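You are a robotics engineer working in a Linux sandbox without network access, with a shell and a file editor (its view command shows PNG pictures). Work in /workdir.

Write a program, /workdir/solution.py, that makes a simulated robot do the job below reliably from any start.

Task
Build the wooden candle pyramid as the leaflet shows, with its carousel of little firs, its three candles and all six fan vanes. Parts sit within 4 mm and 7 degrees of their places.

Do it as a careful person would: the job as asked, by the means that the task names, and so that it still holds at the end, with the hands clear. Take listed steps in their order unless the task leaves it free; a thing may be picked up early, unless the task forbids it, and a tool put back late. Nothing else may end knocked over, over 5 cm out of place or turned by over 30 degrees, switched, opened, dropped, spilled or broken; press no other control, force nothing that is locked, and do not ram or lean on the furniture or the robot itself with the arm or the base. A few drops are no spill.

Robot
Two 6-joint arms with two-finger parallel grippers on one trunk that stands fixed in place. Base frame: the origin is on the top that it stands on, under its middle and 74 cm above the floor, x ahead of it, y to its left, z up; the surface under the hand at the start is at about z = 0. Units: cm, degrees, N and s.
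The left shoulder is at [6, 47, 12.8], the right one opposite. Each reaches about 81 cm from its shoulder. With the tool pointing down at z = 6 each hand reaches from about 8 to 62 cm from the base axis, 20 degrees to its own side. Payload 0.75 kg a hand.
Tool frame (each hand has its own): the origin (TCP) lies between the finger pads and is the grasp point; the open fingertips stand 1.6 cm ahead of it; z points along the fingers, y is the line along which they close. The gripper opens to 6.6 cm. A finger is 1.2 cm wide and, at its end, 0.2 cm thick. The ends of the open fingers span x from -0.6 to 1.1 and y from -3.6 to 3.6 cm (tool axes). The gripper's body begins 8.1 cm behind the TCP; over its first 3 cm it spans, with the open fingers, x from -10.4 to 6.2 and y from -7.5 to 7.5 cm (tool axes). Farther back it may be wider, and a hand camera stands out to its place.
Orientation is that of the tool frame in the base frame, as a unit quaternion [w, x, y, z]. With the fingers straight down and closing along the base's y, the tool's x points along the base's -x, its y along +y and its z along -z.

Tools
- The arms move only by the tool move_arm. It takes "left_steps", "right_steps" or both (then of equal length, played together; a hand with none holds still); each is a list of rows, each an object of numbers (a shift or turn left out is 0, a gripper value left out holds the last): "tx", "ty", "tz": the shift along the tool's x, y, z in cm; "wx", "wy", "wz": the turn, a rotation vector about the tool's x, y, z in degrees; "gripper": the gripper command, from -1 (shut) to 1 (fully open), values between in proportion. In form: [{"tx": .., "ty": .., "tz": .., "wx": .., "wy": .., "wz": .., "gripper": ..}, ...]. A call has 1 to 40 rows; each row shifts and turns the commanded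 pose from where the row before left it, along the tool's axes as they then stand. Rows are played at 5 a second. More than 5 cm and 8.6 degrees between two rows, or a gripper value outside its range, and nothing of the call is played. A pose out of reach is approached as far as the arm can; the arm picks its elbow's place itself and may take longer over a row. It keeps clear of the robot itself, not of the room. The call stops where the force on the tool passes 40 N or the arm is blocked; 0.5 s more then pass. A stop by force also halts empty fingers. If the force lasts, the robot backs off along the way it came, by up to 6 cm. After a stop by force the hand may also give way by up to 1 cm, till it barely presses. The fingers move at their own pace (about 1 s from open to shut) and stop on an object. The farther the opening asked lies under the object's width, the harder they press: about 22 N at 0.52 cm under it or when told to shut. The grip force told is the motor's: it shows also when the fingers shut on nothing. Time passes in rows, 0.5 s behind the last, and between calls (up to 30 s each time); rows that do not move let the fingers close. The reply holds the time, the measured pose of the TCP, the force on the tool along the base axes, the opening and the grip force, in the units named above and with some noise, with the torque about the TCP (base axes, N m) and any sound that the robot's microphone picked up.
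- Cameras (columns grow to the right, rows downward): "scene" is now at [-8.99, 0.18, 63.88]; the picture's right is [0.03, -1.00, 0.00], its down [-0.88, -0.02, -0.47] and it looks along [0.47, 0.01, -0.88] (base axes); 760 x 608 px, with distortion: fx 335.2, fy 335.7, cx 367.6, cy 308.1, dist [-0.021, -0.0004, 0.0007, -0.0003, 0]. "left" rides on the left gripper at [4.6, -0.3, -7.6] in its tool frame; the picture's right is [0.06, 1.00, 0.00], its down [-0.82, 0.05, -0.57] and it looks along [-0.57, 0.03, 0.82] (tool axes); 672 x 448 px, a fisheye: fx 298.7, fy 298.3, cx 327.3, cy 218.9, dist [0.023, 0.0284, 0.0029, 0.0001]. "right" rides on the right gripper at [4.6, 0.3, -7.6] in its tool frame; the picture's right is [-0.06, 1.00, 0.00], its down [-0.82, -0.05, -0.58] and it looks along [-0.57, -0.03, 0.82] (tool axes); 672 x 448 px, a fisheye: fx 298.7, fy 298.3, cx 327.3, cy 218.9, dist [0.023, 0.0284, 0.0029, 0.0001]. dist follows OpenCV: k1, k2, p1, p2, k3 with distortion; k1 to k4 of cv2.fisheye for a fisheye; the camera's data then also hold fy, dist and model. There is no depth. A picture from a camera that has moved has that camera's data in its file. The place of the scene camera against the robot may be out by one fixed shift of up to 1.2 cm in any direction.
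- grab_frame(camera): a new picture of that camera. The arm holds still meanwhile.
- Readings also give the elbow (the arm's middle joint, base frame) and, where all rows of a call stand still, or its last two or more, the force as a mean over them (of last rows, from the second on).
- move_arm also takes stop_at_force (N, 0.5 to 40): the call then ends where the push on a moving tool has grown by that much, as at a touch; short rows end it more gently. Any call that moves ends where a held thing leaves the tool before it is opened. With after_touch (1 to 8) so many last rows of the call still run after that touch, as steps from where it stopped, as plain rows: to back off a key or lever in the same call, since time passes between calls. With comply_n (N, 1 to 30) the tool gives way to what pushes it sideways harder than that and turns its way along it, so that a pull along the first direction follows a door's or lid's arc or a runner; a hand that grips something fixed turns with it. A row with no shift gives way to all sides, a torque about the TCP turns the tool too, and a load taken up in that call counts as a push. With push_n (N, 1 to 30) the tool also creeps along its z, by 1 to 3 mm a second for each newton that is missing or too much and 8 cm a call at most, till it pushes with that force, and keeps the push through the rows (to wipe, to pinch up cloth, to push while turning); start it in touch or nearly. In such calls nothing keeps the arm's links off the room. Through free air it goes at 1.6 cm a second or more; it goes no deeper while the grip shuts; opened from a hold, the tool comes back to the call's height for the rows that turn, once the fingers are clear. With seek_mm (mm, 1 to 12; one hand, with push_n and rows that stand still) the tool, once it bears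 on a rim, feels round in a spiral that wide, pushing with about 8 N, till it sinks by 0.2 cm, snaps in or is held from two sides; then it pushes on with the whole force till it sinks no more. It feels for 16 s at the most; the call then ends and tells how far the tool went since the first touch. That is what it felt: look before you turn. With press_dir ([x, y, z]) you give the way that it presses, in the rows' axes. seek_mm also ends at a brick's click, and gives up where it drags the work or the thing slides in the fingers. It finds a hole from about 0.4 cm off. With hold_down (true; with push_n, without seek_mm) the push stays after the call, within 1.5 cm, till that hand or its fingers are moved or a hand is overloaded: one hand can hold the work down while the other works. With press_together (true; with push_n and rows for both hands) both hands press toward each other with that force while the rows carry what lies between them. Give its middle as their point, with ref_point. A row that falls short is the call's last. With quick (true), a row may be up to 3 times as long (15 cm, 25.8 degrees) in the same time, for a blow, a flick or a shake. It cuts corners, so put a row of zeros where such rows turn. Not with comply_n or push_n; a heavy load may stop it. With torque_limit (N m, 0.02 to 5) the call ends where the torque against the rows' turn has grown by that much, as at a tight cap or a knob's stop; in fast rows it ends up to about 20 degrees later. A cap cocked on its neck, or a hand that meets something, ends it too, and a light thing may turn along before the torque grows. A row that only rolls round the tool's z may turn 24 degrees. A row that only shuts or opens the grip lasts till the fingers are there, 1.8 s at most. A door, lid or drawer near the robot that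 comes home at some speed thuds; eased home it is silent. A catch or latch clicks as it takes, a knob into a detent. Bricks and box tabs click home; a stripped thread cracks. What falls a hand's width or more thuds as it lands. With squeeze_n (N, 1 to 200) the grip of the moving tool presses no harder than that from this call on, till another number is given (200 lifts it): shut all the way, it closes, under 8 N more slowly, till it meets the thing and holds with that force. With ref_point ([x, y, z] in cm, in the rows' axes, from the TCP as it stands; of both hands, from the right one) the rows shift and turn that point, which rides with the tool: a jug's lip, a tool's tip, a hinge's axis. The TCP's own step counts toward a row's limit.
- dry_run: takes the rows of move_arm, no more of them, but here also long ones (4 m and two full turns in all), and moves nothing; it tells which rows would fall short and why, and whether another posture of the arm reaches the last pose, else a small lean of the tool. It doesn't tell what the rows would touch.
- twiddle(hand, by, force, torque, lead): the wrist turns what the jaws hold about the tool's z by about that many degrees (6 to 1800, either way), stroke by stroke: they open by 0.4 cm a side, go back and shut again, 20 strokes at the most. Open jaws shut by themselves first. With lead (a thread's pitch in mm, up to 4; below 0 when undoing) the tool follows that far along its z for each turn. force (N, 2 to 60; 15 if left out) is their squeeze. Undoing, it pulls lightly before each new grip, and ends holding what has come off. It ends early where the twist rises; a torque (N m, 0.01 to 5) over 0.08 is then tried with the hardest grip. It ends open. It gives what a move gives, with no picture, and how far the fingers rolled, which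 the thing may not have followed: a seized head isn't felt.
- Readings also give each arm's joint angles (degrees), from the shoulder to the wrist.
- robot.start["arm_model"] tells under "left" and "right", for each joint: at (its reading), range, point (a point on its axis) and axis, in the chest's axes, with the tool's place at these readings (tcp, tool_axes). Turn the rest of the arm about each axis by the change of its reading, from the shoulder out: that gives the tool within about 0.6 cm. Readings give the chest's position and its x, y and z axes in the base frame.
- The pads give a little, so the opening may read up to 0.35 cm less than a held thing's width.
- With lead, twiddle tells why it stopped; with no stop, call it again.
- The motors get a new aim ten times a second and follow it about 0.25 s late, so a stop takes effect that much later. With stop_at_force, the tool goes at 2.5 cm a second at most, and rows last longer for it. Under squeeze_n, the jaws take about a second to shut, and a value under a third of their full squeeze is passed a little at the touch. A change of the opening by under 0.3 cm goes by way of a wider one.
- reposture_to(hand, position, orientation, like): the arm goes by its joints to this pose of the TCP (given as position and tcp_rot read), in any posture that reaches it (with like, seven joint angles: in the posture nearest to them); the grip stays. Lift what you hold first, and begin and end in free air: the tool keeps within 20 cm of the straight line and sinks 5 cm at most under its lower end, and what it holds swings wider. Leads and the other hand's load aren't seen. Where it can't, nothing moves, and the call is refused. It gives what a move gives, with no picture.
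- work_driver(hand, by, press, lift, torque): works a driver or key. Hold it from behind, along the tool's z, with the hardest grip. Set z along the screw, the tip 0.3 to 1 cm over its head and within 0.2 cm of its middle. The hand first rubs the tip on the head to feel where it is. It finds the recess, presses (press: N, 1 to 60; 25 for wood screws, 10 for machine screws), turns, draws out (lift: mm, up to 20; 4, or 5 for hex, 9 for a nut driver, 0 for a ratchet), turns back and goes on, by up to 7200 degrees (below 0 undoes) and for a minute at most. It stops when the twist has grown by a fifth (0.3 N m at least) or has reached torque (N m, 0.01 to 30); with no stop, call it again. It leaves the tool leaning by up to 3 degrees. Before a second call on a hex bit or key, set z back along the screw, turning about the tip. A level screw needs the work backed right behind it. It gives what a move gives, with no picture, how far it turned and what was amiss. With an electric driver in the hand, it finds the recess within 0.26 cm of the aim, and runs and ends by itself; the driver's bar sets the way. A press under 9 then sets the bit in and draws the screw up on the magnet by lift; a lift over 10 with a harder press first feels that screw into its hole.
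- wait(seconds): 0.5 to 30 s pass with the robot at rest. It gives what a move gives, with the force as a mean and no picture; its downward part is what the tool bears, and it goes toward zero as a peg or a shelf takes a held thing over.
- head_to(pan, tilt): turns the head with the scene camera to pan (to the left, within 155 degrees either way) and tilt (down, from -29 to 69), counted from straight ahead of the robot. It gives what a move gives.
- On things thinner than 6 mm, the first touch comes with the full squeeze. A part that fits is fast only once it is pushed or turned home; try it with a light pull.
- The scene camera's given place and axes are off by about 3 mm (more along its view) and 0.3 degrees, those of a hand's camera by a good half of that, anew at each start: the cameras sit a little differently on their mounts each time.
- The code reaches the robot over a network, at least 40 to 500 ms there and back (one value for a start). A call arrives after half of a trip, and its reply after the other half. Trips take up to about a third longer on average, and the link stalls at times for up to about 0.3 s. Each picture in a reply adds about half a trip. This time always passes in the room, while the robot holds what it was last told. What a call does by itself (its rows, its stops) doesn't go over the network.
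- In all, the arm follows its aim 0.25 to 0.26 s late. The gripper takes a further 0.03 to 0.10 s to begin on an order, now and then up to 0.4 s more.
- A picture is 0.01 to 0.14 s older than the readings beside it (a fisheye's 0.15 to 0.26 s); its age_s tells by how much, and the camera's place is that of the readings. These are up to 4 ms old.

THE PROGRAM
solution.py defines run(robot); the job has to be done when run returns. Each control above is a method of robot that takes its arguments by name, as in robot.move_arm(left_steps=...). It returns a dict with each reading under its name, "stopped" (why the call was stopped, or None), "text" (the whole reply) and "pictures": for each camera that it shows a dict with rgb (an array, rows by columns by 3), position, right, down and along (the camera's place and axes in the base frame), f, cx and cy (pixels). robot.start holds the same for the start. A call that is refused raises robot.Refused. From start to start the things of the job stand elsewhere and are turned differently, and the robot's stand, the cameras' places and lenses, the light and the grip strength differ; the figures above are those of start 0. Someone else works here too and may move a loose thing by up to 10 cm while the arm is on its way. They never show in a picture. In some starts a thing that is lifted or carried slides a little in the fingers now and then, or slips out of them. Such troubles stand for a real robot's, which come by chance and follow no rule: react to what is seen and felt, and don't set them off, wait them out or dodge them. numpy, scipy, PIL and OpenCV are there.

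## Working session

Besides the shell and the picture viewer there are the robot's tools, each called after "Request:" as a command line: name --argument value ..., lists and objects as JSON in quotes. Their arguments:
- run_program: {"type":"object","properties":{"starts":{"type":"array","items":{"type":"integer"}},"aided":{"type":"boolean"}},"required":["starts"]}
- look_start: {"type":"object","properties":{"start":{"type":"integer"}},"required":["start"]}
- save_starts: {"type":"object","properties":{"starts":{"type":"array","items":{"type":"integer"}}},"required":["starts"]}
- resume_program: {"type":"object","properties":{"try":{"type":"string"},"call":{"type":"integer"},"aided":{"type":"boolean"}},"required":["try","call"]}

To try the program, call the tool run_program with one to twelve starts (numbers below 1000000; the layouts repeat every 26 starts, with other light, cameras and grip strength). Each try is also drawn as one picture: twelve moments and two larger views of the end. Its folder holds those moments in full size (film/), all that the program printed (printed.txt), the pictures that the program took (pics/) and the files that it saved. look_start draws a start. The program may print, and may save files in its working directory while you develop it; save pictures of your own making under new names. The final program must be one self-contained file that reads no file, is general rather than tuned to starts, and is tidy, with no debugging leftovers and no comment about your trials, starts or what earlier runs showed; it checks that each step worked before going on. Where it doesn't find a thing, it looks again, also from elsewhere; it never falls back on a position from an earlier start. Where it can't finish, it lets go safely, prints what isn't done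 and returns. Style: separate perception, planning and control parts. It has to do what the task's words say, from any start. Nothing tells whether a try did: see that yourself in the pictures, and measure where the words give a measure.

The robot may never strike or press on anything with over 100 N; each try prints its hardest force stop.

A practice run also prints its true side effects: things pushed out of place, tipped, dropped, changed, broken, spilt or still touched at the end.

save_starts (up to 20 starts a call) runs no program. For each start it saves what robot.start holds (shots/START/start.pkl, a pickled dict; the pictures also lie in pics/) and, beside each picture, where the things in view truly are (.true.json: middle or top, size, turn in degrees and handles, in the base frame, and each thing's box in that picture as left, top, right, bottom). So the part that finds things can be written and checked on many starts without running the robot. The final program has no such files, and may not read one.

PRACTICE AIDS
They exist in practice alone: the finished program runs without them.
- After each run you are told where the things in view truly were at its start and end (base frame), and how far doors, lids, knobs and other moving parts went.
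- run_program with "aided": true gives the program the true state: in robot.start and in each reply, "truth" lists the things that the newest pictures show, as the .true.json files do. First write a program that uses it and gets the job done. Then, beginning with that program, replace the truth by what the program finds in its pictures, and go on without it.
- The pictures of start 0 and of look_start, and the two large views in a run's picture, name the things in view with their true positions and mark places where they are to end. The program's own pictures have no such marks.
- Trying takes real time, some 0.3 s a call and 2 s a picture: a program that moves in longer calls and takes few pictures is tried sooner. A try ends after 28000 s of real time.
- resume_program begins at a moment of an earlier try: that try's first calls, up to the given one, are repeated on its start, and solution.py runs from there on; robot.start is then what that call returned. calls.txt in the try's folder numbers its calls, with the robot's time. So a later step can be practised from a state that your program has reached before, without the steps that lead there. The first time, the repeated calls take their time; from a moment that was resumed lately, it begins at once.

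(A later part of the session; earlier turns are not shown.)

```bash
cd /workdir; cat src/35_search.py src/40_world.py | head -420
```

```text
# ======================================================================================
# Perception 4: the things on the table, and finding them in a picture
# ======================================================================================

ZONE = np.array([(-6, -37), (73, 55)])      # the part of the table that is searched
ON_TABLE = (0.5, 0.5, 0.03, 0.6, 0.6, 10)   # sigmas of a pose, along and about the room's axes
PROPPED = (0.5, 0.5, 0.4, 12, 12, 12)
FLAT = (0.3, 0.3, 0.01, 0.02, 0.02, 2)
PADS = pose((0.33, 0, 1))                   # where the fingers hold, in the tool's axes
IN_HAND = (0.25, 0.03, 0.25, 1, 6, 1)       # sigmas of a held part, along and about those axes
ROLLING = np.diag([0, 0, 0, 0, 0, 3]) ** 2  # what a held wheel adds to that, in its own axes


class Thing:
    """A thing and what is believed of its pose, relative to what bears or holds it."""

    halo = 0.05
    meant_for = None        # the socket that it was picked up for

    def __init__(self, kind, where, spread=ON_TABLE, host=None, socket=None):
        self.kind = kind
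        self.put(where, spread, host, socket)

    def put(self, where, spread, host=None, socket=None, about=None):
        """Believe it to be at this pose, to within sigmas in given axes, its socket's or the room's."""
        self.host, self.socket, self.spread = host, socket, spread
        if about is None:
            about = where @ pose(min(socket.travel, 2) / 2 * Z) if socket else pose(where[:3, 3])
        self.rolls = spread is IN_HAND and self.kind in WHEELS
        self.link = Link(inverse(host.pose) @ where if host else where,
                         covariance(spread, about, where) + self.rolls * ROLLING)

    @property
    def shape(self):
        return self.kind.shape

    @property
    def chain(self):
        return (self.host.chain if self.host else []) + [self.link]

    @property
    def pose(self):
        return chain_pose(self.chain)

    @property
    def middle(self):
        return apply(self.pose, self.shape.middle)

    @property
    def cloud(self):
        return apply(self.pose, self.kind.cloud)

    @property
    def sample(self):
        return apply(self.pose, self.kind.sample)


def in_zone(points):
    return ((points[:, :2] > ZONE[0]) & (points[:, :2] < ZONE[1])).all(1)


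def seated(host, socket):
    """A new part that sits home in a socket."""
    return Thing(socket.kind, host.pose @ socket.pose @ socket.droop, socket.spread, host, socket)


def patches(view, shape, place):
    """The outlines of a shape's solids and holes in a view: (height, paint, polygon)."""
    facing = (view.pose[:3, 3] - apply(place, shape.middle)) @ place[:3, 2] > 0
    groups = list(zip(shape.corners, shape.paints)) + [(rim, HOLE) for rim in shape.holes if facing]
    points = apply(place, np.vstack([corners for corners, _ in groups]))
    pixels = np.clip(view.project(points), -2000, 3000).astype(np.float32)
    ahead = apply(inverse(view.pose), points)[:, 2] > 0.5
    ends = np.cumsum([len(corners) for corners, _ in groups])
    spans = [slice(end - len(corners), end) for (corners, _), end in zip(groups, ends)]
    return [(points[span, 2].max() + 0.05 * (paint == HOLE), paint, cv2.convexHull(pixels[span])[:, 0])
            for (_, paint), span in zip(groups, spans) if ahead[span].all()]


def painted(all_patches, size, origin=(0, 0)):
    """An image of the patches' paints, with 255 where there is none."""
    image = np.full((size[1], size[0]), 255, np.uint8)
    for _, paint, polygon in sorted(all_patches, key=lambda patch: patch[0]):
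        cv2.fillConvexPoly(image, np.round((polygon - origin) * 16).astype(np.int32), paint, 8, 4)
    return image


def grown(mask, pixels):
    disc = cv2.getStructuringElement(cv2.MORPH_ELLIPSE, (2 * pixels + 1,) * 2)
    return cv2.dilate(mask.astype(np.uint8), disc) > 0


def overlap(a, b, margin=-0.1):
    """The share of one thing that lies inside another, or within a margin round it."""
    return (b.shape.distances(apply(inverse(b.pose), a.cloud[::5])) < margin).mean()


def clash(a, b):
    """Whether two things would have to share their space."""
    return overlap(a, b) > 0.12 or (a.kind is b.kind and np.linalg.norm(a.middle - b.middle) < 1.5)


class Search:
    """Finds things in a view, by the colours that its known things do not account for."""

    def __init__(self, view, refuted=()):
        self.view, self.refuted = view, refuted
        self.matches, self.drawn, self.scores = {}, {}, {}

    def match(self, paint):
        """From 0 to 1 for each pixel: how much it looks like this material."""
        if paint not in self.matches:
            self.matches[paint] = self.likeness(paint).astype(np.float32)
        return self.matches[paint]

    def likeness(self, paint):
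        colours = self.view.smooth / self.view.white
        if paint == HOLE:
            grey = self.view.smooth.mean(2)
            patch = np.ones((25, 25) if self.view.fisheye else (7, 7))
            around = cv2.morphologyEx(grey, cv2.MORPH_CLOSE, patch)
            return np.clip(6 * (around - grey) / (around + 20) - 0.3, 0, 1)
        match = paint_match(colours, paint)
        if paint == BEECH:
            return match * np.interp(colours.mean(2), (0.42, 0.55), (0.48, 1))
        if paint == NAVY and (felt := self.match(FELT) > 0.5).any():
            blue = colour_features(colours)[..., 1]
            return np.maximum(np.interp(blue - np.median(blue[felt]), (0.05, 0.13), (0, 1)),
                              match - self.match(FELT))
        return match

    def sketch(self, without=None):
        """An image of the known things' paints, with 255 where there is none."""
        for thing, (shape, chain) in self.view.things.items():
            if thing not in self.drawn:
                self.drawn[thing] = patches(self.view, shape, chain_pose(chain))
        return painted([patch for thing in self.view.things for patch in self.drawn[thing]
                        if patch[1] != without], self.view.size)

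    def plain_white(self):
        """The leaflet and the bare table, but for bright ridges such as a candle makes there."""
        scenery, grey = self.sketch(), self.view.smooth.mean(2)
        patch = np.ones((50, 50) if self.view.fisheye else (12, 12))
        relief = grey / (cv2.morphologyEx(grey, cv2.MORPH_OPEN, patch) + 1)
        ridges = (relief > 1.09) & (relief < 1.5) & ~grown((scenery != 255) | (self.match(WHITE) < 0.1), 7)
        return grown(scenery >= CLUTTER, 3 + 3 * self.view.fisheye) & (self.match(WHITE) > 0.3) & ~ridges

    def evidence(self, kind):
        """For each of a kind's materials, an image from -1 (not it) to 1 (it, unaccounted for)."""
        known, least = self.sketch(without=FELT), 0.3
        accounted = (known == CLUTTER) | (known == BLACK) | (self.match(BLACK) - self.match(FELT) > 0.3)
        if kind is CANDLE:
            accounted |= self.plain_white()
            least = np.maximum(least, 0.8 * self.match(WHITE))
        for paint in {NAVY, GREEN} - {kind.paint}:
            accounted |= grown(self.match(paint) - self.match(FELT) > 0.4, 1)
        for paint in set(np.unique(known)) - {255, CLUTTER, BLACK}:
            accounted |= grown(known == paint, 2 + 2 * self.view.fisheye) & (self.match(paint) > least)
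        return {paint: np.where(accounted, np.float32(-0.1), 2 * self.match(paint) - 1)
                for paint in kind.shape.paints} | {HOLE: (2 * self.match(HOLE) - 1) * (known == 255)}

    def seeds(self, kind, maps):
        """The patches of the picture that may be such a thing: (middle, half size)."""
        mask = (maps[kind.paint] > 0).astype(np.uint8)
        if kind is DISC:
            mask = grown((maps[HOLE] > 0) & (cv2.blur(mask * 1.0, (25, 25)) > 0.75), 5)
        else:
            mask = cv2.morphologyEx(mask, cv2.MORPH_OPEN, np.ones((2, 2)))
        _, _, stats, middles = cv2.connectedComponentsWithStats(mask.astype(np.uint8))
        spots = self.view.on_level(middles, 1)
        areas = stats[:, 4] * (np.linalg.norm(spots - self.view.pose[:3, 3], axis=1)
                               / self.view.focal[0]) ** 2
        full = np.prod(np.sort(np.ptp(kind.cloud, axis=0))[1:])
        wanted = in_zone(spots) & (areas > 0.05 * full * (kind is not DISC)) & (areas < 12 * full)
        wanted[0] = False
        return [(middles[i], stats[i, 2:4] / 2) for i in np.argsort(-areas) if wanted[i]][:30]

    def slide(self, kind, where, maps, reach):
        """Shift a pose over the table, by up to reach px, to where the colours suit it best."""
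        own = patches(self.view, kind.shape, where)
        if not own:
            return -1.0, where
        corners = np.vstack([polygon for _, _, polygon in own])
        rim = int(np.clip(0.05 * np.ptp(corners, axis=0).max(), 2, 8))
        origin = np.floor(corners.min(0)).astype(int) - rim - 1
        size = np.ceil(corners.max(0)).astype(int) + rim + 2 - origin
        if size.max() > 700:
            return -1.0, where
        sketch = painted(own, size, origin)
        body = sketch != 255
        ring = grown(body, rim + 1) & ~grown(body, 1)
        reach = np.broadcast_to(reach, 2).astype(int)
        crop = np.float32([[1, 0, reach[0] - origin[0]], [0, 1, reach[1] - origin[1]]])
        scores = 0
        for paint in set(np.unique(sketch)) - {255}:
            weights = (sketch == paint) / body.sum()
            if paint == HOLE:
                weights *= (0.5 if kind is DISC else 0.15) / weights.sum()
            if paint == kind.paint:
                weights = 0.7 * weights - 0.3 * ring / ring.sum()
            region = cv2.warpAffine(maps[paint], crop, (size + 2 * reach).tolist(),
                                    flags=cv2.INTER_NEAREST)
            scores = scores + cv2.matchTemplate(region, weights.astype(np.float32), cv2.TM_CCORR)
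        _, score, _, best = cv2.minMaxLoc(scores)
        middle = apply(where, kind.shape.middle)
        target = self.view.on_level(self.view.project(middle) + best - reach, middle[2])[0]
        return score, shifted(where, target - middle)

    def guesses(self, kind, maps, seed, rests):
        """The best few poses for a thing at a seed, as (score, pose, its sigmas)."""
        middle, half = seed
        best = []
        for rest, spread in rests:
            tried = []
            span = kind.symmetry if rest[2, 2] > 0.999 else 360
            for yaw in np.arange(0, max(span, 1), 10 if kind in LEAFLET else 6):
                where = turn(yaw * Z) @ rest
                centre = apply(where, kind.shape.middle)
                where = shifted(where, self.view.on_level(middle, centre[2])[0] - centre)
                tried.append(self.slide(kind, where, maps, np.minimum(half, 60) + 3))
            best += [(*self.slide(kind, where, maps, 4), spread)
                     for _, where in sorted(tried, key=lambda guess: -guess[0])[:2]]
        return [guess for guess in best if guess[0] > max(0.1, max(g[0] for g in best) - 0.2)]

    def propped(self, kind, where):
        """A pose that looks much like a flat one, but rests on the known things that it covers."""
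        points, lifts = apply(where, kind.sample), np.arange(0, 5, 0.2)
        rays = self.view.pose[:3, 3] - points
        rays /= rays[:, 2:]
        clear = self.view.unhidden(np.vstack(points + lifts[:, None, None] * rays))
        needs = lifts[clear.reshape(len(lifts), -1).argmax(0)] * self.shows(kind, points)
        if np.sum(needs > 0.3) < 2:
            return None
        offsets = points - points.mean(0)
        slopes = np.array(list(product(np.linspace(-0.6, 0.6, 25), repeat=2)))
        planes = slopes @ offsets[:, :2].T
        heights = (np.where(needs > 0, needs, -points[:, 2]) - planes).max(1)
        lowest = np.argmin(heights + 0.5 * (slopes ** 2).sum(1))
        lifted = points + (heights[lowest] + planes[lowest, :, None]) * rays
        tilt = Rotation.align_vectors(lifted - lifted.mean(0), offsets)[0].as_matrix()
        return pose(lifted.mean(0), tilt) @ shifted(where, -points.mean(0))

    def shows(self, kind, points):
        """At which points in the room the picture has one of a kind's materials."""
        return np.max([self.match_at(paint, points) for paint in set(kind.shape.paints)], 0) > 0.5

    def match_at(self, paint, points):
        columns, rows = np.clip(self.view.project(points).round(), 0, self.view.size - 1).astype(int).T
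        return self.match(paint)[rows, columns]

    def judge(self, thing, maps):
        """Fit a supposed thing to the edges, and score how well edges and colours suit it."""
        self.view.add(thing)
        fit([(self.view, thing)], [thing.link], (5, 3, 2))
        edges = Outline(self.view, thing).support()
        del self.view.things[thing]
        colours = self.slide(thing.kind, thing.pose, maps, 0)[0]
        self.scores[thing] = (min(edges + colours, 0.3 + 3 * colours, 0.2 + 3 * edges)
                              - 0.12 * self.oddity(thing))
        return self.scores[thing]

    def oddity(self, thing):
        """How many points speak against a supposed thing, whatever the picture shows."""
        count = sum(clash(thing, other) for other in self.refuted)
        if thing.kind in LEAFLET and not thing.socket:
            count += angle_between(thing.pose[2, :3], thing.kind.rests[0][2, :3]) > 20
            count += thing.spread is PROPPED
            count += 2 * any(overlap(thing, other) > 0.02 for other in self.neighbours(thing))
            count += 9 * (thing.cloud[:, 2].min() > 1.5
                          and not any(overlap(thing, other, 0.8) for other in self.neighbours(thing)))
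        return count

    def neighbours(self, thing):
        return [other for other in self.view.things
                if isinstance(other, Thing) and other not in (thing, thing.host)]

    def accept(self, thing, least):
        """Add a supposed thing to the view if it has room and the picture bears it out."""
        if (self.judge(thing, self.evidence(thing.kind)) > least
                and not any(clash(thing, other) for other in self.neighbours(thing))):
            self.view.add(thing)
        return thing in self.view.things

    def find(self, kind, count=1):
        """Up to count new things of a kind that lie about on the table."""
        rests = [(rest, ON_TABLE if kind in LEAFLET else FLAT) for rest in kind.rests]
        if kind is FIR:
            rests += [(lying(0.75, 63), PROPPED)]
        if kind is CANDLE:
            rests += [(pose(2 * Z), ON_TABLE)]      # on its rack or on the base
        maps = self.evidence(kind)
        hopefuls = [Thing(kind, where, spread) for seed in self.seeds(kind, maps) * (count > 0)
                    for _, where, spread in self.guesses(kind, maps, seed, rests)]
        hopefuls += [Thing(kind, self.slide(kind, where, maps, 4)[1], PROPPED) for flat in hopefuls
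                     if kind in LEAFLET and (where := self.propped(kind, flat.pose)) is not None]
        found, least = [], 0.35 if kind in RACKS else 0.7
        for thing in sorted(hopefuls, key=lambda thing: -self.judge(thing, maps)):
            if len(found) < count and self.scores[thing] > least and self.accept(thing, least):
                found.append(thing)
        return found + (self.find(kind, count - len(found)) if 0 < len(found) < count else [])

    def find_racked(self, kind):
        """A rack with the parts that stand in it, the rack turned the way that suits best."""
        groups = [[]]
        for rack in self.find(kind):
            del self.view.things[rack]
            for yaw in (0, 180):
                group = [Thing(kind, rack.pose @ turn(yaw * Z), FLAT)]
                self.accept(group[0], -9)
                group += [part for part in (seated(group[0], socket) for socket in kind.sockets)
                          if self.accept(part, 0.7 if part.kind in (FIR, VANE) else -0.5)]
                groups.append(group)
                for thing in group:
                    self.view.things.pop(thing, None)
        best = max(groups, key=lambda group: sum(max(self.scores[t] - 0.4, 0) for t in group))
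        for thing in best:
            self.view.add(thing)
        return best

    def find_mat(self):
        """The mat and what stands round it."""
        grid = np.stack(np.meshgrid(*map(np.arange, *ZONE), [0], indexing='ij'), -1)[:, :, 0]
        pixels = self.view.project(grid.reshape(-1, 3)).reshape(*grid.shape[:2], 2)
        colours = self.view.colours(pixels) / self.view.white
        cover = cv2.blur(paint_match(colours, FELT) - paint_match(colours, WHITE), (73, 35),
                         borderType=cv2.BORDER_CONSTANT)
        if cover.max() < 0.2:
            return []
        mat = Thing(MAT, pose(grid.reshape(-1, 3)[cover.argmax()]), (1, 1, *FLAT[2:]))
        self.view.add(mat)
        fit([(self.view, mat)], [mat.link], (8, 5, 3))
        surroundings = Thing(SURROUNDINGS, mat.pose, FLAT, mat)
        self.view.add(surroundings)
        return [mat, surroundings]
# ======================================================================================
# Perception 5: the world as the cameras have shown it
# ======================================================================================

TRIM_SPREAD = (0.15, 0.15, 0.15, 0.3, 0.3, 0.3)     # what calibration leaves of a hand's error
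SEEN = 0.3                                          # the least support of a thing that is there
GOOD = 0.52                                         # the support of a thing that is well fitted
EVERYTHING = (MAT, BASE, *RACKS, YOKE, HUB, FIR, VANE, PILLAR, SPINDLE, DISC, CANDLE)


def camera_pose(picture):
    axes = np.column_stack([picture['right'], picture['down'], picture['along']])
    return pose(picture['position'], Rotation.from_matrix(axes).as_matrix())


def lineage(thing):
    """A thing and the things that bear it."""
    return [thing] + lineage(thing.host) if isinstance(thing, Thing) else []


def turns(thing):
    return bool(thing.socket and thing.socket.turns)


def is_held(thing):
    return bool(thing.host) and not isinstance(thing.host, Thing)


def support(sights):
    """From 0 to 1: how well the pictures bear out these sights (view, thing); SEEN if hidden."""
    outlines = [o for o in (Outline(*sight) for sight in sights) if len(o) > 5]
    return SEEN + sum((o.support() - SEEN) * len(o) for o in outlines) / max(sum(map(len, outlines)), 25)


def appraise(sights):
    """How much edge these sights explain beyond chance, and those that are poorly borne out."""
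    marks = [(len(o), o.support()) for o in (Outline(*sight) for sight in sights)]
    return (sum(count * (mark - SEEN) for count, mark in marks if count > 5),
            [sight for sight, (count, mark) in zip(sights, marks) if count > 20 and mark < GOOD])


def snapshot(links):
    return {link: (link.pose, link.mean) for link in links}


def restore(state):
    for link in state:
        link.pose, link.mean = state[link]


def exposure(view, thing):
    """The share of a thing that a view should show."""
    return view.unhidden(thing.sample, ignored=[thing]).mean()


class World:
    """All known things, and how far the pyramid has got."""

    def __init__(self):
        self.things = [Thing(TRUNK, np.eye(4))]
        self.refuted = []       # supposed things that a look from near did not bear out

    def of(self, *kinds):
        return [thing for thing in self.things if thing.kind in kinds]

    def on(self, *hosts):
        return [thing for thing in self.things if thing.host in hosts]

    def built(self, *kinds):
        return [thing for thing in self.of(*kinds) if lineage(thing)[-1].kind is BASE]

    def spare(self, *kinds):
        return [thing for thing in self.of(*kinds) if thing not in self.built(*kinds)]

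    def loose(self, *kinds):
        return [thing for thing in self.of(*kinds) if not thing.host]

    def empty_sockets(self, kind):
        return [(host, socket) for host in self.things for socket in host.kind.sockets
                if socket.kind is kind and not any(thing.socket is socket for thing in self.things)]

    def vacancies(self, kind):
        """The pyramid's empty sockets for a kind, as (host, socket)."""
        return [(host, socket) for host, socket in self.empty_sockets(kind)
                if lineage(host)[-1].kind is BASE]
```

```bash
cd /workdir; sed -n 84,400p src/40_world.py
```

```text
        return [(host, socket) for host, socket in self.empty_sockets(kind)
                if lineage(host)[-1].kind is BASE]

    def to_do(self):
        """The kinds that the pyramid still lacks, in the leaflet's order."""
        return [kind for kind, count in LEAFLET.items() if len(self.built(kind)) < count]

    def missing(self, kind):
        return LEAFLET.get(kind, 1) - len(self.of(kind))

    def forget(self, *things):
        self.things = [other for other in self.things if set(things).isdisjoint(lineage(other))]


class Measurement:
    """Fits things, all that bears them, and the cameras, to views of one moment."""

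    def __init__(self, world, views, things):
        self.world, self.views, self.things = world, views, things
        self.family = list(dict.fromkeys(member for thing in things for member in lineage(thing)))
        self.riders = [thing for thing in world.on(*filter(turns, self.family))]
        self.frame = [thing for thing in self.family if thing not in self.riders]
        self.trims = [view.trim for view in views]
        self.links = [thing.link for thing in self.frame] + self.trims
        self.all_links = self.links + [thing.link for thing in self.riders]
        self.sights = list(product(views, self.frame + self.riders))

    def aim(self, view, reach):
        """Lay a view on the things that stand still."""
        still = dict.fromkeys(self.world.of(BASE, MAT, *RACKS) + [
            thing for thing in self.frame if thing.host and not is_held(thing)])
        capture(list(product([view], still)), [view.trim], reach)
        fit(list(product([view], still)), [view.trim], (5, 3))

    def refine(self):
        fit(list(product(self.views, self.frame)), self.links, (6, 3))
        if self.riders:
            fit(self.sights, self.links, (8, 4))
        fit(self.sights, self.all_links, (3, 2))

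    def spins(self, rotor):
        """The turns of the disc or the hub at which its holes and its parts seem to be."""
        riders = {thing.socket: thing for thing in self.world.on(rotor)}
        angles = np.arange(0, rotor.kind.symmetry, 1.5) - rotor.kind.symmetry / 2
        places, scores = np.array([rotor.pose @ turn(angle * Z) for angle in angles]), 0
        for view in self.views:
            search = Search(view)
            for socket in rotor.kind.sockets:
                mark, paint = ((socket.kind.shape.middle, socket.kind.paint)
                               if socket in riders else ((socket.travel + 0.1) * Z, HOLE))
                points = (places @ socket.pose @ pose(mark))[:, :3, 3]
                seen = view.unhidden(points, rotor, riders.values())
                scores += (search.match_at(paint, points) - 0.5) * seen
        scores = gaussian_filter1d(scores, 1.5, mode='wrap') - np.abs(angles) / 150
        peaks = np.nonzero(scores == maximum_filter1d(scores, 9, mode='wrap'))[0]
        return angles[peaks[np.argsort(-scores[peaks])[:4]]]

    def doubts(self, view, thing):
        """Tries out, one at each turn, the reasons why a view may not bear a thing out."""
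        thing = thing.host if thing in self.riders else thing
        link, own = thing.link, [(view, member) for member in [thing] + self.riders * turns(thing)]
        if turns(thing):
            for spin in (-6, 6, *self.spins(thing)):
                link.pose, link.mean = link.pose @ turn(spin * Z), link.mean @ turn(spin * Z)
                yield
        elif is_held(thing):
            for swivel in (0, -7, 7, -15, 15, -26, 26):
                link.pose, link.mean = pivot(PADS[:3, 3], swivel * Y) @ (link.pose, link.mean)
                yield capture(own, [link], 22)
            for spin in (-8, 8, -16, 16, -25, 25, -35, 35) if thing.rolls else ():
                link.pose, link.mean = link.pose @ turn(spin * Z), link.mean @ turn(spin * Z)
                yield capture(own, [link], 14)
        elif thing in self.things:
            yield capture(own, [link], 22)
            for bearing in range(0, 360, 60) if thing.socket else ():
                link.pose = link.mean @ turn(polar(2.5 * thing.spread[3], bearing))
                yield
        for trim in self.trims if is_held(thing) else [view.trim]:
            yield capture(own, [trim], 20)

    def run(self, reach):
        for view in self.views:
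            self.aim(view, reach)
        for thing in self.things:
            if not thing.host and thing.kind is not BASE:
                capture([(self.views[0], thing)], [thing.link], reach)
        self.refine()
        (merit, poor), best, tried = appraise(self.sights), snapshot(self.all_links), set()
        while untried := [sight for sight in poor if self.subject(sight) not in tried]:
            sight, start = untried[0], best
            tried.add(self.subject(sight))
            for _ in self.doubts(*sight):
                self.refine()
                result = appraise(self.sights)
                if result[0] > merit + 5:
                    (merit, poor), best = result, snapshot(self.all_links)
                if self.subject(sight) not in map(self.subject, poor):
                    break
                restore(start)
            restore(best)
        self.adopt()

    def subject(self, sight):
        view, thing = sight
        return thing.host if thing in self.riders else thing if turns(thing) else sight

    def adopt(self):
        """Expect each thing where it is now, in so far as it is free to move."""
        for thing in self.frame:
            link = thing.link
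            if turns(thing) or thing.rolls:
                link.mean = nearest_twin(link.mean, link.pose, ROUND)
            if is_held(thing):
                slid = step_between(PADS, link.pose @ inverse(link.mean) @ PADS) * (1, 0, 1, 0, 1, 0)
                link.mean = nudged(PADS, slid) @ inverse(PADS) @ link.mean
            elif not thing.host:
                link.mean = link.pose


class Eyes:
    """Takes pictures and keeps the world up to date with them."""

    def __init__(self, robot, arms, world):
        self.robot, self.arms, self.world = robot, arms, world
        self.head_error = Link(np.eye(4), (0.7, 0.7, 0.7, 0.3, 0.3, 0.3))

    def look(self, arm=None):
        """A new view from an arm's camera, or from the head's."""
        name = arm.side if arm else 'scene'
        reply = self.robot.grab_frame(camera=name)
        picture = reply['pictures'][name]
        self.arms[0].readings.update(reply)
        if arm:
            trim, before = Link(np.eye(4), TRIM_SPREAD), arm.trim
            trim.pose, arm.trim = before.pose, trim
            view = View(picture, arm.chain + [arm.mount], trim)
        else:
            trim = Link(np.eye(4), 0.2 * np.array(TRIM_SPREAD))
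            view = View(picture, [Link(camera_pose(picture)), self.head_error, trim], trim)
        for thing in self.world.things + self.arms:
            view.add(thing)
        return view

    def discover(self, view, kinds=EVERYTHING):
        """Search a view for those things of these kinds that the world still lacks."""
        search = Search(view, self.world.refuted)
        for kind in kinds:
            for place in self.world.empty_sockets(kind):
                if self.world.missing(kind) > 0 and search.accept(part := seated(*place), 0.95):
                    self.world.things.append(part)
            if self.world.missing(kind) > 0:
                self.world.things += (search.find_mat() if kind is MAT else
                                      search.find_racked(kind) if kind in RACKS else
                                      search.find(kind, self.world.missing(kind)))

    def landmarks(self):
        return self.world.of(BASE, YOKE, HUB, MAT, *RACKS)

    def register(self, arm, view, first):
        """Lay a hand's view on the landmarks; its first view also sets its offsets and its mount."""
        offsets, sights = arm.kin.offsets, [(view, thing) for thing in self.landmarks()]
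        if first:
            capture([(view, arm)], [arm.mount], 14)
            fit([(view, arm)], [arm.mount], (6, 4, 2))
        before, results = snapshot(offsets), []
        for roll in (0, -4, 4, -8, 8) if first else (0, -3, 3):
            restore(before)
            offsets[5].pose = offsets[5].pose @ turn(roll * Z)
            capture(sights, offsets, 50 if first else 26)
            fit(sights, offsets, (10, 6, 3))
            results.append((support(sights), snapshot(offsets), arm.pose))
        score, fitted, hand = max(results, key=lambda result: result[0])
        restore(fitted if first and score > SEEN else before)
        if score > SEEN:
            view.trim.pose = view.trim.pose @ inverse(arm.pose) @ hand
        return score > SEEN

    def calibrate(self, views):
        """Adjust the joints' offsets, the cameras and the landmarks to all these views at once."""
        links = [thing.link for thing in self.landmarks()] + [view.trim for view in views]
        sights = [(view, thing) for view in views for thing in self.landmarks()]
        for arm in self.arms:
            links += arm.kin.offsets + [arm.kin.foot, arm.mount]
            sights += [(view, arm) for view in views if arm.mount in view.chain][:2]
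        fit(sights, links + [self.head_error], (4, 3, 2))
        for arm in self.arms:
            arm.kin.adopt_offsets()
        for thing in self.landmarks():
            thing.link.mean = thing.link.pose

    def discord(self, view):
        """How much a view is at odds with the calibration; above 1, it is not to be trusted."""
        strain = np.linalg.norm(step_between(np.eye(4), view.trim.pose) / TRIM_SPREAD)
        return strain / 5 + 9 * (support([(view, thing) for thing in self.landmarks()]) < SEEN)

    def measure(self, views, things, reach=12):
        """Refine the poses of things in views of one moment; gives their supports."""
        Measurement(self.world, views, things).run(reach)
        return [support([(view, thing) for view in views]) for thing in things]

    def confirm(self, view, thing):
        """Find a thing again in a view, in whatever way and place it now lies there."""
        before = snapshot([other.link for other in self.world.things])
        self.measure([view], [thing], 14 if view.fisheye else 5)
        del view.things[thing]
        search = Search(view)
        score = search.judge(thing, search.evidence(thing.kind))
        if not thing.socket and score < 1.35:
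            for other in search.find(thing.kind):
                del view.things[other]
                if search.scores[other] > score + 0.3 * (thing.kind not in LEAFLET):
                    score = search.scores[other]
                    alike = 180 if thing.kind in RACKS else thing.kind.symmetry
                    thing.put(nearest_twin(other.pose, thing.pose, alike), other.spread)
        view.add(thing)
        seen = self.measure([view], [thing], 4)[0]
        if score > 0.6 or seen > (SEEN if thing.socket else GOOD):
            return True
        restore(before)
        return False

    def review(self, view, doubtful=()):
        """Follow moved things, find new and doubtful ones afresh, and give those that seem gone."""
        for thing in doubtful:
            if exposure(view, thing) > 0.7:
                self.world.forget(thing)
                del view.things[thing]
        sights = [(view, thing) for thing in self.landmarks()]
        capture(sights, [view.trim], 8)
        fit(sights, [view.trim])
        gone = [thing for thing in self.world.of(BASE, *RACKS, *LEAFLET)
                if not is_held(thing) and exposure(view, thing) > 0.7
                and support([(view, thing)]) < SEEN and not self.confirm(view, thing)]
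        self.discover(view)
        return gone
```

```bash
cd /workdir; sed -n 1,300p src/50_plan.py
```

```text
# ======================================================================================
# Planning: free space, grasps, vantage points and routes
# ======================================================================================

STANDOFF = 4.0          # how far back along the fingers the hand waits before and after a grip
HOVER = 1.5             # how far a carried part clears its socket or the table
LIFT = 5.0              # how much further it rises before it is carried aside
OPEN = 6.6
GAZE = unit((-0.26, 0, 1))      # where a hand's camera sees past its fingers, in the tool's axes
PITCHES = (-90, -70, -50, -40, -30, -20, -10, 0, 10, 20, 30, 38, 45, 51, 56, 70, 90, 110)
ENTERED = 0.4           # how far a part has to be in for its socket to guide it
RELAY_COST = 9.0        # of laying a part down in between, against the costs of moves


def finger_tips(width):
    return FINGER_TIPS + np.sign(FINGER_TIPS[:, 1:2]) * (width / 2 - 1) * Y


@lru_cache(maxsize=None)
def hand_probes(width):
    """Points on the hand, beginning with the dense ones on the fingertips."""
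    coarse = hand_shape(width).surface(1.2)
    return np.vstack([finger_tips(width), coarse[coarse[:, 2] <= -1.5]])


def arm_points(arm, joints, width):
    """Points on the hand and then on the forearm at these true joint angles."""
    stages = arm.kin.stages(joints)
    elbow = np.linalg.multi_dot(stages[:3])
    hand = elbow @ np.linalg.multi_dot(stages[3:])
    return np.vstack([apply(hand, hand_probes(round(width, 1))), apply(elbow, FOREARM)])


def guard_gap(kin, joints, width):
    """How far the hand, as the robot reads it, is from being stopped short of its arm's foot."""
    points = apply(kin.forward(joints - kin.bias), hand_probes(round(width, 1)))
    beside = np.linalg.norm((points - kin.shoulder)[:, :2], axis=1) - 11.1
    return np.maximum(beside, points[:, 2] - 9.3).min()


FINGER_TIPS = np.array([point for point in hand_shape(2).surface(0.4) if point[2] > -1.5])
FOREARM = np.array([polar(3.2, a, z) for a in range(0, 360, 40) for z in range(-2, 31, 2)])


class Space:
    """The room that one arm has between the things, the table and the other arm."""

    def __init__(self, world, arms, arm, without=(), extra=()):
        self.arm = arm
        self.load = np.reshape([apply(part.link.pose, part.kind.cloud) for part in world.on(arm)], (-1, 3))
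        things = [thing for thing in world.things
                  if thing not in without and thing.host is not arm and thing.kind is not MAT]
        clouds = [thing.cloud for thing in things]
        self.bodies = [(thing.shape, inverse(thing.pose)) for thing in things]
        self.bounds = np.array([(cloud.min(0) - 1, cloud.max(0) + 1) for cloud in clouds])
        clouds += [arm_points(other, other.joints, other.width) for other in arms
                   if other is not arm and other not in without]
        self.tree = cKDTree(np.vstack(clouds + list(extra)), balanced_tree=False)

    def gaps(self, points, most):
        return np.minimum(self.tree.query(points, distance_upper_bound=most)[0],
                          np.minimum(points[:, 2] + 0.15, most))

    def clearance(self, joints, width, most=3.0):
        """The gaps round the fingertips and round the rest of the arm."""
        gaps = self.gaps(arm_points(self.arm, joints, width), most + 0.5)
        tips = len(FINGER_TIPS)
        return gaps[:tips].min() - 0.08, min(gaps[tips:].min() - 0.5, guard_gap(self.arm.kin, joints, width))

    def tip_gap(self, hand, width):
        """The exact gap round the fingertips; negative where they would press into something."""
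        tips = apply(hand, finger_tips(width))
        close = ((tips.max(0) > self.bounds[:, 0]) & (tips.min(0) < self.bounds[:, 1])).all(1)
        return min([tips[:, 2].min() + 0.07] + [shape.distances(apply(back, tips)).min()
                                                for shape, back in compress(self.bodies, close)])

    def crowding(self, stops, give):
        """A cost for passing stops (hand pose, opening), infinite if things must give way more."""
        cost = 0
        for hand, width in stops:
            tips = self.tip_gap(hand, width)
            if tips < -give or (body := self.clearance(self.arm.kin.solve(hand), width)[1]) < -0.1:
                return np.inf
            cost = max(cost, 1.5 * max(1 - tips / 0.6, 0) ** 2 + 2 * max(1 - body / 2.2, 0) ** 2
                       + 60 * max(0.15 - min(tips, body), 0))
        return cost

    def route(self, goal, width):
        """Postures to pass on the way to a goal; None if it is barred."""
        router = Router(self, self.arm.joints, goal, width, self.load)
        return len(self.load) and router.lofty() or router.roomiest()

    def escape(self):
        """If the arm touches something, the posture at the end of the roomiest short way out."""
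        start = self.arm.joints
        router = Router(self, start, start, self.arm.width, self.load)
        if router.room(start) > 0.1:
            return []
        return [max(router.exits(start)[1:12],
                    key=lambda end: sum(map(router.room, np.linspace(start, end, 10))))]


class Router:
    """Finds a way between two postures that keeps a margin, which is less near tight ends."""

    def __init__(self, space, start, goal, width, load):
        self.space, self.kin, self.width, self.load = space, space.arm.kin, width, load
        self.start, self.goal = start, goal
        self.ends = [(self.kin.forward(joints)[:3, 3], self.room(joints)) for joints in (start, goal)]

    def room(self, joints, most=3.0):
        load = apply(self.kin.forward(joints), self.load)
        return min(*self.space.clearance(joints, self.width, most),
                   self.space.gaps(load, most + 0.1).min(initial=9) - 0.1)

    def free(self, a, b, margin):
        for joints in between(self.kin, a, b, 1.5, 5):
            place = self.kin.forward(joints)[:3, 3]
            needs = [min(0.7 * gap, gap - 0.1) + 0.15 * max(np.linalg.norm(place - end) - 3, 0)
                     for end, gap in self.ends]
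            if self.room(joints, margin + 0.01) < min(margin, *needs):
                return False
        return True

    def inward(self, hand):
        return unit((self.kin.shoulder - hand[:3, 3]) * (1, 1, 0))

    def exits(self, joints):
        """An end of the way, and postures above and behind it."""
        end = self.kin.forward(joints)
        shifts = [rise * Z + way for rise in (0, 4, 9, 15, 22)
                  for way in (0 * Z, -6 * end[:3, 2], 8 * self.inward(end), 16 * self.inward(end))]
        return [joints] + [self.kin.limited(self.kin.solve(shifted(end, shift))) for shift in shifts[1:]]

    def raised(self, joints):
        """A posture above an end of the way, as straight and as high as reach and room allow."""
        end = self.kin.forward(joints)
        options = (self.kin.solve(shifted(end, rise * (Z + slant * self.inward(end))))
                   for rise in (LIFT, LIFT / 2, LIFT / 4) for slant in (0, 0.3, 0.6, 1))
        return next((above for above in options
                     if self.kin.slack(above) > 2 and self.free(joints, above, 1)), joints)

    def lofty(self):
        """A way for a load that first rises and last sinks, with room for it to swivel in between."""
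        first, last = self.raised(self.start), self.raised(self.goal)
        routers = [Router(self.space, first, last, self.width,
                          np.vstack([apply(pivot(PADS[:3, 3], angle * Y), self.load) for angle in swivels]))
                   for swivels in ((-25, 0, 25), (-12, 0, 12), (0,))]
        ways = (router.plain(2.5) for router in routers[:-1] if min(gap for _, gap in router.ends) > 0.5)
        way = next(filter(None, ways), None) or routers[-1].roomiest()
        return way and [first, *way, self.goal]

    def roomiest(self):
        return self.plain(2.5) or self.plain(1.2) or self.winding(1.0)

    def plain(self, margin):
        """The shortest way that leaves by one exit and arrives by another."""
        firsts, lasts = self.exits(self.start), self.exits(self.goal)
        leaves = lru_cache(None)(lambda i: self.free(self.start, firsts[i], margin))
        arrives = lru_cache(None)(lambda j: self.free(self.goal, lasts[j], margin))
        ways = {(i, j): [first] * (i > 0) + [last] * (j > 0) + [self.goal]
                for i, first in enumerate(firsts) for j, last in enumerate(lasts)}
        for i, j in sorted(ways, key=lambda pair: effort(self.start, *ways[pair])):
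            if leaves(i) and arrives(j) and self.free(lasts[j], firsts[i], margin):
                return ways[i, j]
        return None

    def winding(self, margin):
        """A way found by growing random branches from both ends until they meet."""
        rng, trees = np.random.default_rng(0), ([[self.start]], [[self.goal]])
        for side in (0, 1) * 250:
            branch = trees[side][rng.integers(len(trees[side]))]
            step = rng.normal((0, -5, 0, 0, 0, 0), (10, 8, 12, 18, 18, 35)) * rng.uniform(0.3, 1.5)
            joints = self.kin.limited(branch[-1] + step)
            if self.free(branch[-1], joints, margin):
                trees[side].append(branch + [joints])
                other = min(trees[1 - side], key=lambda way: effort(way[-1], joints))
                if self.free(joints, other[-1], margin):
                    return self.straightened((branch + [joints] + other[::-1])[::1 - 2 * side], margin)
        return None

    def straightened(self, way, margin):
        """The postures of a way after its first one, without those that can be skipped."""
        if len(way) < 3:
            return way[1:]
        reached = next((i for i in range(len(way) - 1, 1, -1) if self.free(way[0], way[i], margin)), 1)
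        return [way[reached]] + self.straightened(way[reached:], margin)


def effort(*postures):
    """About how many rows it takes to pass through these postures."""
    return (np.linalg.norm(np.diff(postures, axis=0) * (0.2, 0.2, 0.14, 0.1, 0.1, 0.11), axis=1) + 2).sum()


def duration(kin, a, b, shift=4.2, angle=7.5):
    """How many steps of at most this shift and turn lead from one posture to another."""
    hands = [kin.forward(joints) for joints in np.linspace(a, b, 4)]
    steps = np.array([step_between(*pair) for pair in zip(hands, hands[1:])])
    return max(3 * np.linalg.norm(steps[:, :3], axis=1).max() / shift,
               3 * np.linalg.norm(steps[:, 3:], axis=1).max() / angle, np.abs(b - a).max() / (1.5 * angle))


def between(kin, a, b, shift, angle):
    return np.linspace(a, b, int(np.ceil(duration(kin, a, b, shift, angle))) + 1)[1:]


def backed(hand, distance=STANDOFF):
    return hand @ pose(-distance * Z)


def parting_width(width):
    """The opening with which the fingers leave a part of this width."""
    return min(width + 0.8, OPEN)


def approach_width(width):
    return min(width + 1.1, OPEN)


def viewing_width(width):
    return min(width + 3.0, OPEN)


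class Holds:
    """Ways to hold a kind of part. Each is a row of hand poses that its symmetry makes alike."""

    def __init__(self, kind, grasps, widths, costs):
        self.grasps = kind.twins @ np.array(grasps)[:, None]
        self.widths, self.costs = widths, np.array(costs)


@lru_cache(maxsize=None)
def holds_of(kind):
    rows = []
    for grip in kind.grips:
        for pitch, spin in product(PITCHES, grip.spins):
            grasp = grip.frame @ turn(spin * Z) @ turn((180 - pitch) * Y) @ pose(-grip.pad)
            body = apply(inverse(grasp), np.vstack([kind.cloud, *kind.shape.corners]))
            gaps = hand_shape(grip.width).distances(body)
            to_bulges = gaps[np.abs(body[:, 1]) > grip.width / 2 + 0.25].min(initial=0.5)
            if to_bulges > 0.18 and gaps[body[:, 2] < -1.5].min(initial=1) > 0.25:
                rows.append((grasp, grip.width, grip.cost + 0.5 * ((pitch - grip.pitch) / 50) ** 2
                             + 12 * (0.5 - to_bulges) ** 2))
    return Holds(kind, *zip(*rows))


def present_hold(part, leeway=0.0):
    """The hold in which a part is now; within some leeway, it may be let go short of its seat."""
    lifts = np.arange(0, leeway + 0.01, 0.2)
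    return Holds(part.kind, [pose(lift * Z) @ inverse(part.link.pose) for lift in lifts],
                 [part.host.width + PAD_GIVE] * len(lifts), 5 * lifts)


class End:
    """One end of a move: a part's pose there, and what each hold of it costs one arm.

    The costs begin with the arm's strain; the crowding is added only where it is asked for.
    """

    def __init__(self, space, holds, where, host=None, socket=None, cost=0.0, picking=False):
        self.space, self.holds, self.where, self.picking = space, holds, where, picking
        self.host, self.socket = host, socket
        self.rise = (socket.travel if socket else 0) + HOVER
        self.hands = hands = where @ holds.grasps
        self.costs = np.full(hands.shape[:2], np.inf)
        down = hands[..., 2, 2] < 0.1
        self.costs[down] = cost + hands[down][:, 2, 1] ** 2 + np.maximum.reduce([
            space.arm.kin.strain(stop[down])
            for stop in (hands, backed(hands), pose(self.rise * Z) @ hands)])
        self.checked = np.zeros(self.costs.shape, bool)

    def hand(self, hold):
        return self.hands[hold, self.costs[hold].argmin()]

    def final(self, hold):
        """Whether the cheapest hand pose of a hold has its crowding in; else it gets it now."""
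        index = hold, self.costs[hold].argmin()
        if self.checked[index] or np.isinf(self.costs[index]):
            return True
        hand, width = self.hands[index], self.holds.widths[hold]
        passing = approach_width(width) if self.picking else parting_width(width)
        stops = [(hand, passing), (backed(hand, 1.5), passing),
                 (backed(hand), viewing_width(width) if self.picking else passing)]
        stops += [(shifted(hand, z * Z), width) for z in np.arange(self.rise, 0.5, -3)]
        self.costs[index] += self.space.crowding(stops, 0.4 if self.picking and not self.socket else 0.1)
        self.checked[index] = True
        return False


class Move:
    """Taking a part with one hand at a start, unless it is held, and setting it down at a goal."""

    def __init__(self, part, ends, hold, cost):
        self.part, self.ends, self.cost = part, ends, cost
        self.start, self.goal = ends[0], ends[-1]
        self.arm, self.width = self.goal.space.arm, self.goal.holds.widths[hold]
        self.hands = [end.hand(hold) for end in ends]


def least_costs(stages):
```

```bash
cd /workdir; sed -n 301,600p src/50_plan.py
```

```text
    """For each hold, a lower bound of the cost of passing one end out of each stage."""
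    return stages[0][0].holds.costs + sum(
        np.min([end.costs.min(1) for end in ends], axis=0) for ends in stages)


def cheapest(part, *stages):
    """The cheapest move through one end out of each stage; None if there is none."""
    while True:
        costs = least_costs(stages)
        hold = costs.argmin()
        if np.isinf(costs[hold]):
            return None
        chosen = [min(ends, key=lambda end: end.costs[hold].min()) for ends in stages]
        if all(end.final(hold) for end in chosen):
            return Move(part, chosen, hold, costs[hold])


def best(moves):
    return min(filter(None, moves), key=lambda move: move.cost, default=None)


def takings(part):
    """The (pose, cost) in which a part may be taken: shutting fingers cant or roll a lying one."""
    where = part.pose
    if part.socket or where[2, 2] > 0.95:
        return [(where, 0)]
    if part.kind.symmetry != ROUND:
        return [(where @ pivot(2 * Z, cant * X), (cant / 20) ** 2) for cant in (0, 14, 28, -14, -28)]
    where = shifted(where, max(-part.cloud[:, 2].min(), 0) * Z) @ turn(heading(where[2]) * Z)
    flips = (0, 180) if part.kind in (SPINDLE, PILLAR) else (0,)
    return [(where @ pivot(part.shape.middle, flip * X) @ pose(way * Y), 5 * abs(way))
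            for flip, way in product(flips, (0, 0.4, -0.4))]


def laid_down(kind):
    """How a part rests when it is laid down, and the (pose, cost) from which it gets there."""
    if kind is VANE:
        return kind.rests[0], [
            (pose(height * Z, rot(pitch * Y) @ rot(roll * X)), cost) for roll, pitch, height, cost in (
                (-31, 9.3, 0.3, 0), (-5, 6.5, 0.2, 0), (-55, 2, 0.4, 0.5), (-118, -9.5, 3.5, 4))]
    rest = kind.rests[-1 if kind is FIR else 0]
    return rest, [(shifted(rest, 0.1 * Z), 0)] + [(pose(0.1 * Z), 3)] * (kind in (FIR, CANDLE))


def just_over_table(part, where):
    """A held part's pose, moved up or down until it or a fingertip barely clears the table."""
    tips = apply(inverse(part.link.pose), finger_tips(parting_width(part.host.width)))
    return shifted(where, (0.1 - apply(where, np.vstack([part.kind.cloud, tips]))[:, 2].min()) * Z)


def hidden_share(arm, hand, spots, screens):
    """The share of some points that screens or the fingers hide from a hand's camera."""
    eye = apply(hand, arm.mount.pose[:3, 3])
    return np.any([shape.hides(apply(back, eye), apply(back, spots))
                   for shape, back in screens + [(hand_shape(OPEN), inverse(hand))]], axis=0).mean()


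def roomy(space, options):
    """Of options (cost, hand pose), the hand poses with ample room round them, cheapest first."""
    return (hand for _, hand in sorted(options, key=lambda option: option[0])
            if min(space.clearance(space.arm.kin.solve(hand), OPEN, 4)) > 3)


class Planner:
    """Chooses who takes which part in what way to where, and from where it is watched."""

    def __init__(self, arms, world):
        self.arms, self.world = arms, world
        self.failed = []        # hand poses that have not worked out

    def space(self, arm, without=(), extra=()):
        return Space(self.world, self.arms, arm, without, extra)

    def space_beside(self, helper, move):
        """The room that the idle arm has while the other one is at the ends of a move."""
        return self.space(helper, [move.arm], [
            arm_points(move.arm, move.arm.kin.solve(stop), OPEN)
            for end, hand in zip(move.ends, move.hands)
            for stop in (hand, backed(hand), shifted(hand, (end.rise + 2) * Z))])

    def wary(self, ends):
        """The ends, with a cost added for hand poses like those that have failed."""
        for end, failed in product(ends, self.failed):
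            apart = np.linalg.norm(end.hands[..., :3, :] - failed[:3], axis=-2)
            end.costs += 2 * (apart[..., 3] < STANDOFF + 2) * np.maximum(1 - 2 * apart[..., :3].max(-1), 0)
        return ends

    def starts(self, arm, part):
        """The ends at which an arm may take a part."""
        space, holds = self.space(arm, [part, *self.arms]), holds_of(part.kind)
        ends = [End(space, holds, where, part.host, part.socket, cost, picking=True)
                for where, cost in takings(part)]
        for end in ends:
            swings = np.abs(arm.kin.solve(backed(end.hands)) - arm.joints).max(-1)
            end.costs += 0.3 * np.minimum(swings / 15, 1) + swings / 500
        return self.wary(ends)

    def goals(self, arm, kind, holds):
        """For each vacant socket, the ends at which an arm may set a kind of part into it."""
        space, ends = self.space(arm, self.arms), []
        for host, socket in self.world.vacancies(kind):
            home = host.pose @ socket.pose
            if socket.turns:
                home = nearest_twin(home, turn(socket.kind.symmetry / 2 * Z), ROUND)
            ends.append(self.wary([End(space, holds, home @ turn(spin * Z), host, socket, abs(spin) / 20)
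                                   for spin in (range(-60, 60, 10) if socket.turns else (0,))]))
        return ends

    def first_move(self, kind):
        """The best move for any spare part of a kind; one that lies on the base goes first."""
        base = self.world.of(BASE)[0]
        strays = [part for part in self.world.loose(kind) if part.middle[2] > 2 and overlap(part, base, 0.8)]
        moves = (self.next_move(kind, parts) for parts in (strays, self.world.spare(kind)) if parts)
        return next(filter(None, moves), None)

    def next_move(self, kind, parts):
        """The best move for one of these parts, leaving the others the sockets that they need."""
        spare = self.world.spare(kind)
        goals = {arm: self.goals(arm, kind, holds_of(kind)) for arm in self.arms}
        starts = {(arm, part): self.starts(arm, part) for arm in self.arms for part in spare}
        table = [[best(cheapest(part, starts[arm, part], goals[arm][i]) for arm in self.arms)
                  for i in range(len(self.world.vacancies(kind)))] for part in spare]
        pairs = linear_sum_assignment([[min(move.cost, RELAY_COST) if move else RELAY_COST + 1
                                        for move in row] for row in table])
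        direct = best(table[i][j] for i, j in zip(*pairs) if spare[i] in parts)
        if direct and direct.cost < RELAY_COST:
            return direct
        takes = filter(None, (best(cheapest(part, starts[arm, part]) for arm in self.arms) for part in parts))
        relays = (self.relay(take.part, starts, goals) for take in sorted(takes, key=lambda take: take.cost))
        return best([direct, *islice(filter(None, relays), 1)])

    def free_spots(self, part, count=120, margin=2.8):
        """Places and headings on the table, spread evenly, where a part has room to lie."""
        rest = laid_down(part.kind)[0]
        others = np.vstack([thing.cloud for thing in self.world.things
                            if not is_held(thing) and thing.kind is not MAT])
        tree = cKDTree(others[:, :2])
        outline = apply(rest, part.kind.cloud[::len(part.kind.cloud) // 25] - part.shape.middle)
        outline -= rest[:3, 3]
        spots = [pose((x, y, 0), rot((yaw + 7 * x + 3 * y) * Z))
                 for x, y, yaw in product(range(8, 52, 3), range(-30, 52, 3), range(0, 360, 45))]
        spots = [spot for spot in spots if tree.query(apply(spot, outline)[:, :2])[0].min() > margin]
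        for mat in self.world.of(MAT) if part.kind.paint == WHITE else ():      # where it shows best
            spots = [spot for spot in spots
                     if (np.abs(step_between(mat.pose, spot)[:2]) < MAT_HALF - 4).all()] or spots
        spots = [spot @ pose(-apply(rest, part.shape.middle) * (1, 1, 0)) for spot in spots]
        order = np.random.default_rng(0).permutation(len(spots))
        middle = [i for i in order if abs(spots[i][1, 3]) < 16][:count // 2]
        return [spots[i] for i in dict.fromkeys([*middle, *order])][:count]

    def relay(self, part, starts, goals):
        """A move that lays a part down where and how it can be taken on to its socket."""
        kind = part.kind
        rest, releases = laid_down(kind)
        spaces = {arm: self.space(arm, [part, *self.arms]) for arm in self.arms}
        if part.host in self.arms:
            firsts = [(part.host, present_hold(part), [])]
            releases = [(just_over_table(part, where), cost) for where, cost in releases]
        else:
            firsts = [(arm, holds_of(kind), [starts[arm, part]]) for arm in self.arms
                      if cheapest(part, starts[arm, part])]
        options = []
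        for spot in self.free_spots(part) if firsts else ():
            there = [stages + [[End(spaces[arm], holds, spot @ where, cost=cost)
                                for where, cost in releases]] for arm, holds, stages in firsts]
            onward = [[[End(spaces[arm], holds_of(kind), spot @ rest, picking=True)],
                       sum(goals[arm], [])] for arm in self.arms]
            options.append((there, onward))

        def bound(legs):
            return sum(min(least_costs(stages).min() for stages in leg) for leg in legs)

        found = []
        while options and len(found) < 4:
            options.sort(key=bound)
            legs = options.pop(0)
            if np.isinf(bound(legs)):
                break
            moves = [best(cheapest(part, *stages) for stages in leg) for leg in legs]
            if all(moves):
                moves[0].cost += 2 * moves[1].cost + RELAY_COST / 2
                found.append(moves[0])
        return best(found)

    def delivery(self, part, shelve):
        """The move that sets a held part down: in a socket, unless told to shelve it on the table."""
        leeway = min([0.6] + [socket.travel - ENTERED for _, socket in self.world.vacancies(part.kind)])
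        sockets = sum(self.goals(part.host, part.kind, present_hold(part, leeway)), [])
        for end in sockets:
            end.costs += 3 * (end.socket is not part.meant_for)
        if sockets and not shelve and (move := cheapest(part, sockets)):
            return move
        goals = {arm: self.goals(arm, part.kind, holds_of(part.kind)) for arm in self.arms}
        return (sockets and self.relay(part, {}, goals) or self.unloading(part, self.free_spots(part, 40))
                or self.unloading(part, self.free_spots(part, 400, 1.0)))

    def unloading(self, part, spots):
        """A move that sets a held part on the table, turned as nearly as may be as it will rest."""
        space, holds = self.space(part.host, self.arms), present_hold(part)
        rest, ends = laid_down(part.kind)[0], []
        slope = rotvec(swing(part.pose[2, :3], rest[2, :3]))
        for spot, share in product(spots, (0, 0.3, 0.6, 1)):
            where = just_over_table(part, spot @ rest @ turn(share * slope))
            ends.append(End(space, holds, where, cost=10 * share))
        return ends and cheapest(part, ends)

    def vantages(self, arm, target, distances, pitches, rolls=(0,)):
        """The reachable hand poses from which an arm's camera has a point in clear view."""
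        outward = heading(target - arm.kin.shoulder)
        hands = np.array([
            pose(target, rot((outward + yaw) * Z) @ rot((180 - pitch) * Y) @ rot(roll * X))
            @ pose(-arm.mount.pose[:3, 3] - distance * GAZE)
            for yaw, pitch, roll, distance in product(range(-75, 76, 15), pitches, rolls, distances)])
        costs = arm.kin.strain(hands)
        return [(cost, hand) for cost, hand in zip(costs, hands) if cost < 0.8]

    def calibration_poses(self, arm, count):
        """Postures, as unlike as may be, in which the hand's camera sees the base."""
        space, target = self.space(arm), self.world.of(BASE)[0].middle
        options = [arm.kin.solve(hand) for aside in (-10 * Y, 10 * Y) for _, hand
                   in self.vantages(arm, target + aside, (28, 36), (0, 20, 40), (-12, 12))]
        options = [joints for joints in options
                   if joints[2] > 30 and abs(joints[3]) < 65 and min(space.clearance(joints, OPEN, 6)) > 5]
        chosen = sorted(options, key=lambda joints: np.abs(joints[[3, 5]]).sum())[:1]
        while len(chosen) < min(count, len(options)):
            chosen.append(max(options, key=lambda joints: min(
                np.linalg.norm((joints - other) * (2, 2, 2, 1, 1, 0.5)) for other in chosen)))
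        return sorted(chosen, key=lambda joints: joints[5])

    def screens(self, subject):
        """What may hide a subject, as (shape, the room's pose in its axes)."""
        return [(thing.shape, inverse(thing.pose)) for thing in self.world.things
                if thing is not subject and thing.kind is not MAT]

    def lookouts(self, arm, spots, distances, subject=None):
        """Hand poses in free air from which an arm's camera sees these points, best first."""
        screens = self.screens(subject)
        return roomy(self.space(arm), [
            (cost + 4 * hidden_share(arm, hand, spots, screens), hand)
            for cost, hand in self.vantages(arm, spots.mean(0), distances, (0, 20, 40, 58))])

    def watch_poses(self, helper, move):
        """Where the idle hand is out of a move's way and sees its end from another side, best first."""
        worker, part, goal = move.arm, move.part, move.goal
        hovering, working = shifted(goal.where, goal.rise * Z), shifted(move.hands[-1], goal.rise * Z)
        gate, cloud = hovering[:3, 3] - HOVER * Z, part.kind.cloud
        spots = np.vstack([apply(hovering, cloud[np.argsort(np.linalg.norm(cloud, axis=1))[:240:12]]),
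                           [gate + polar(1, a, 0.1) for a in range(0, 360, 20)]])
        screens = self.screens(part) + [(hand_shape(round(move.width, 1)), inverse(working))]
        busy_ray = unit(gate - apply(working, worker.mount.pose[:3, 3]))
        options = []
        for cost, hand in self.vantages(helper, gate, (18, 23, 29, 36), (25, 42, 58)) + [
                (-0.5, helper.pose)]:
            ray = gate - apply(hand, helper.mount.pose[:3, 3])
            if angle_between(hand[:3, :3] @ GAZE, ray) < 14:
                options.append((0.5 * cost + 2 * hidden_share(helper, hand, spots, screens)
                                - 1.2 * (unit(ray[:2]) @ working[:2, 1]) ** 2
                                + (unit(ray) @ busy_ray) ** 2 + np.linalg.norm(ray) / 25, hand))
        return roomy(self.space_beside(helper, move), options)
```

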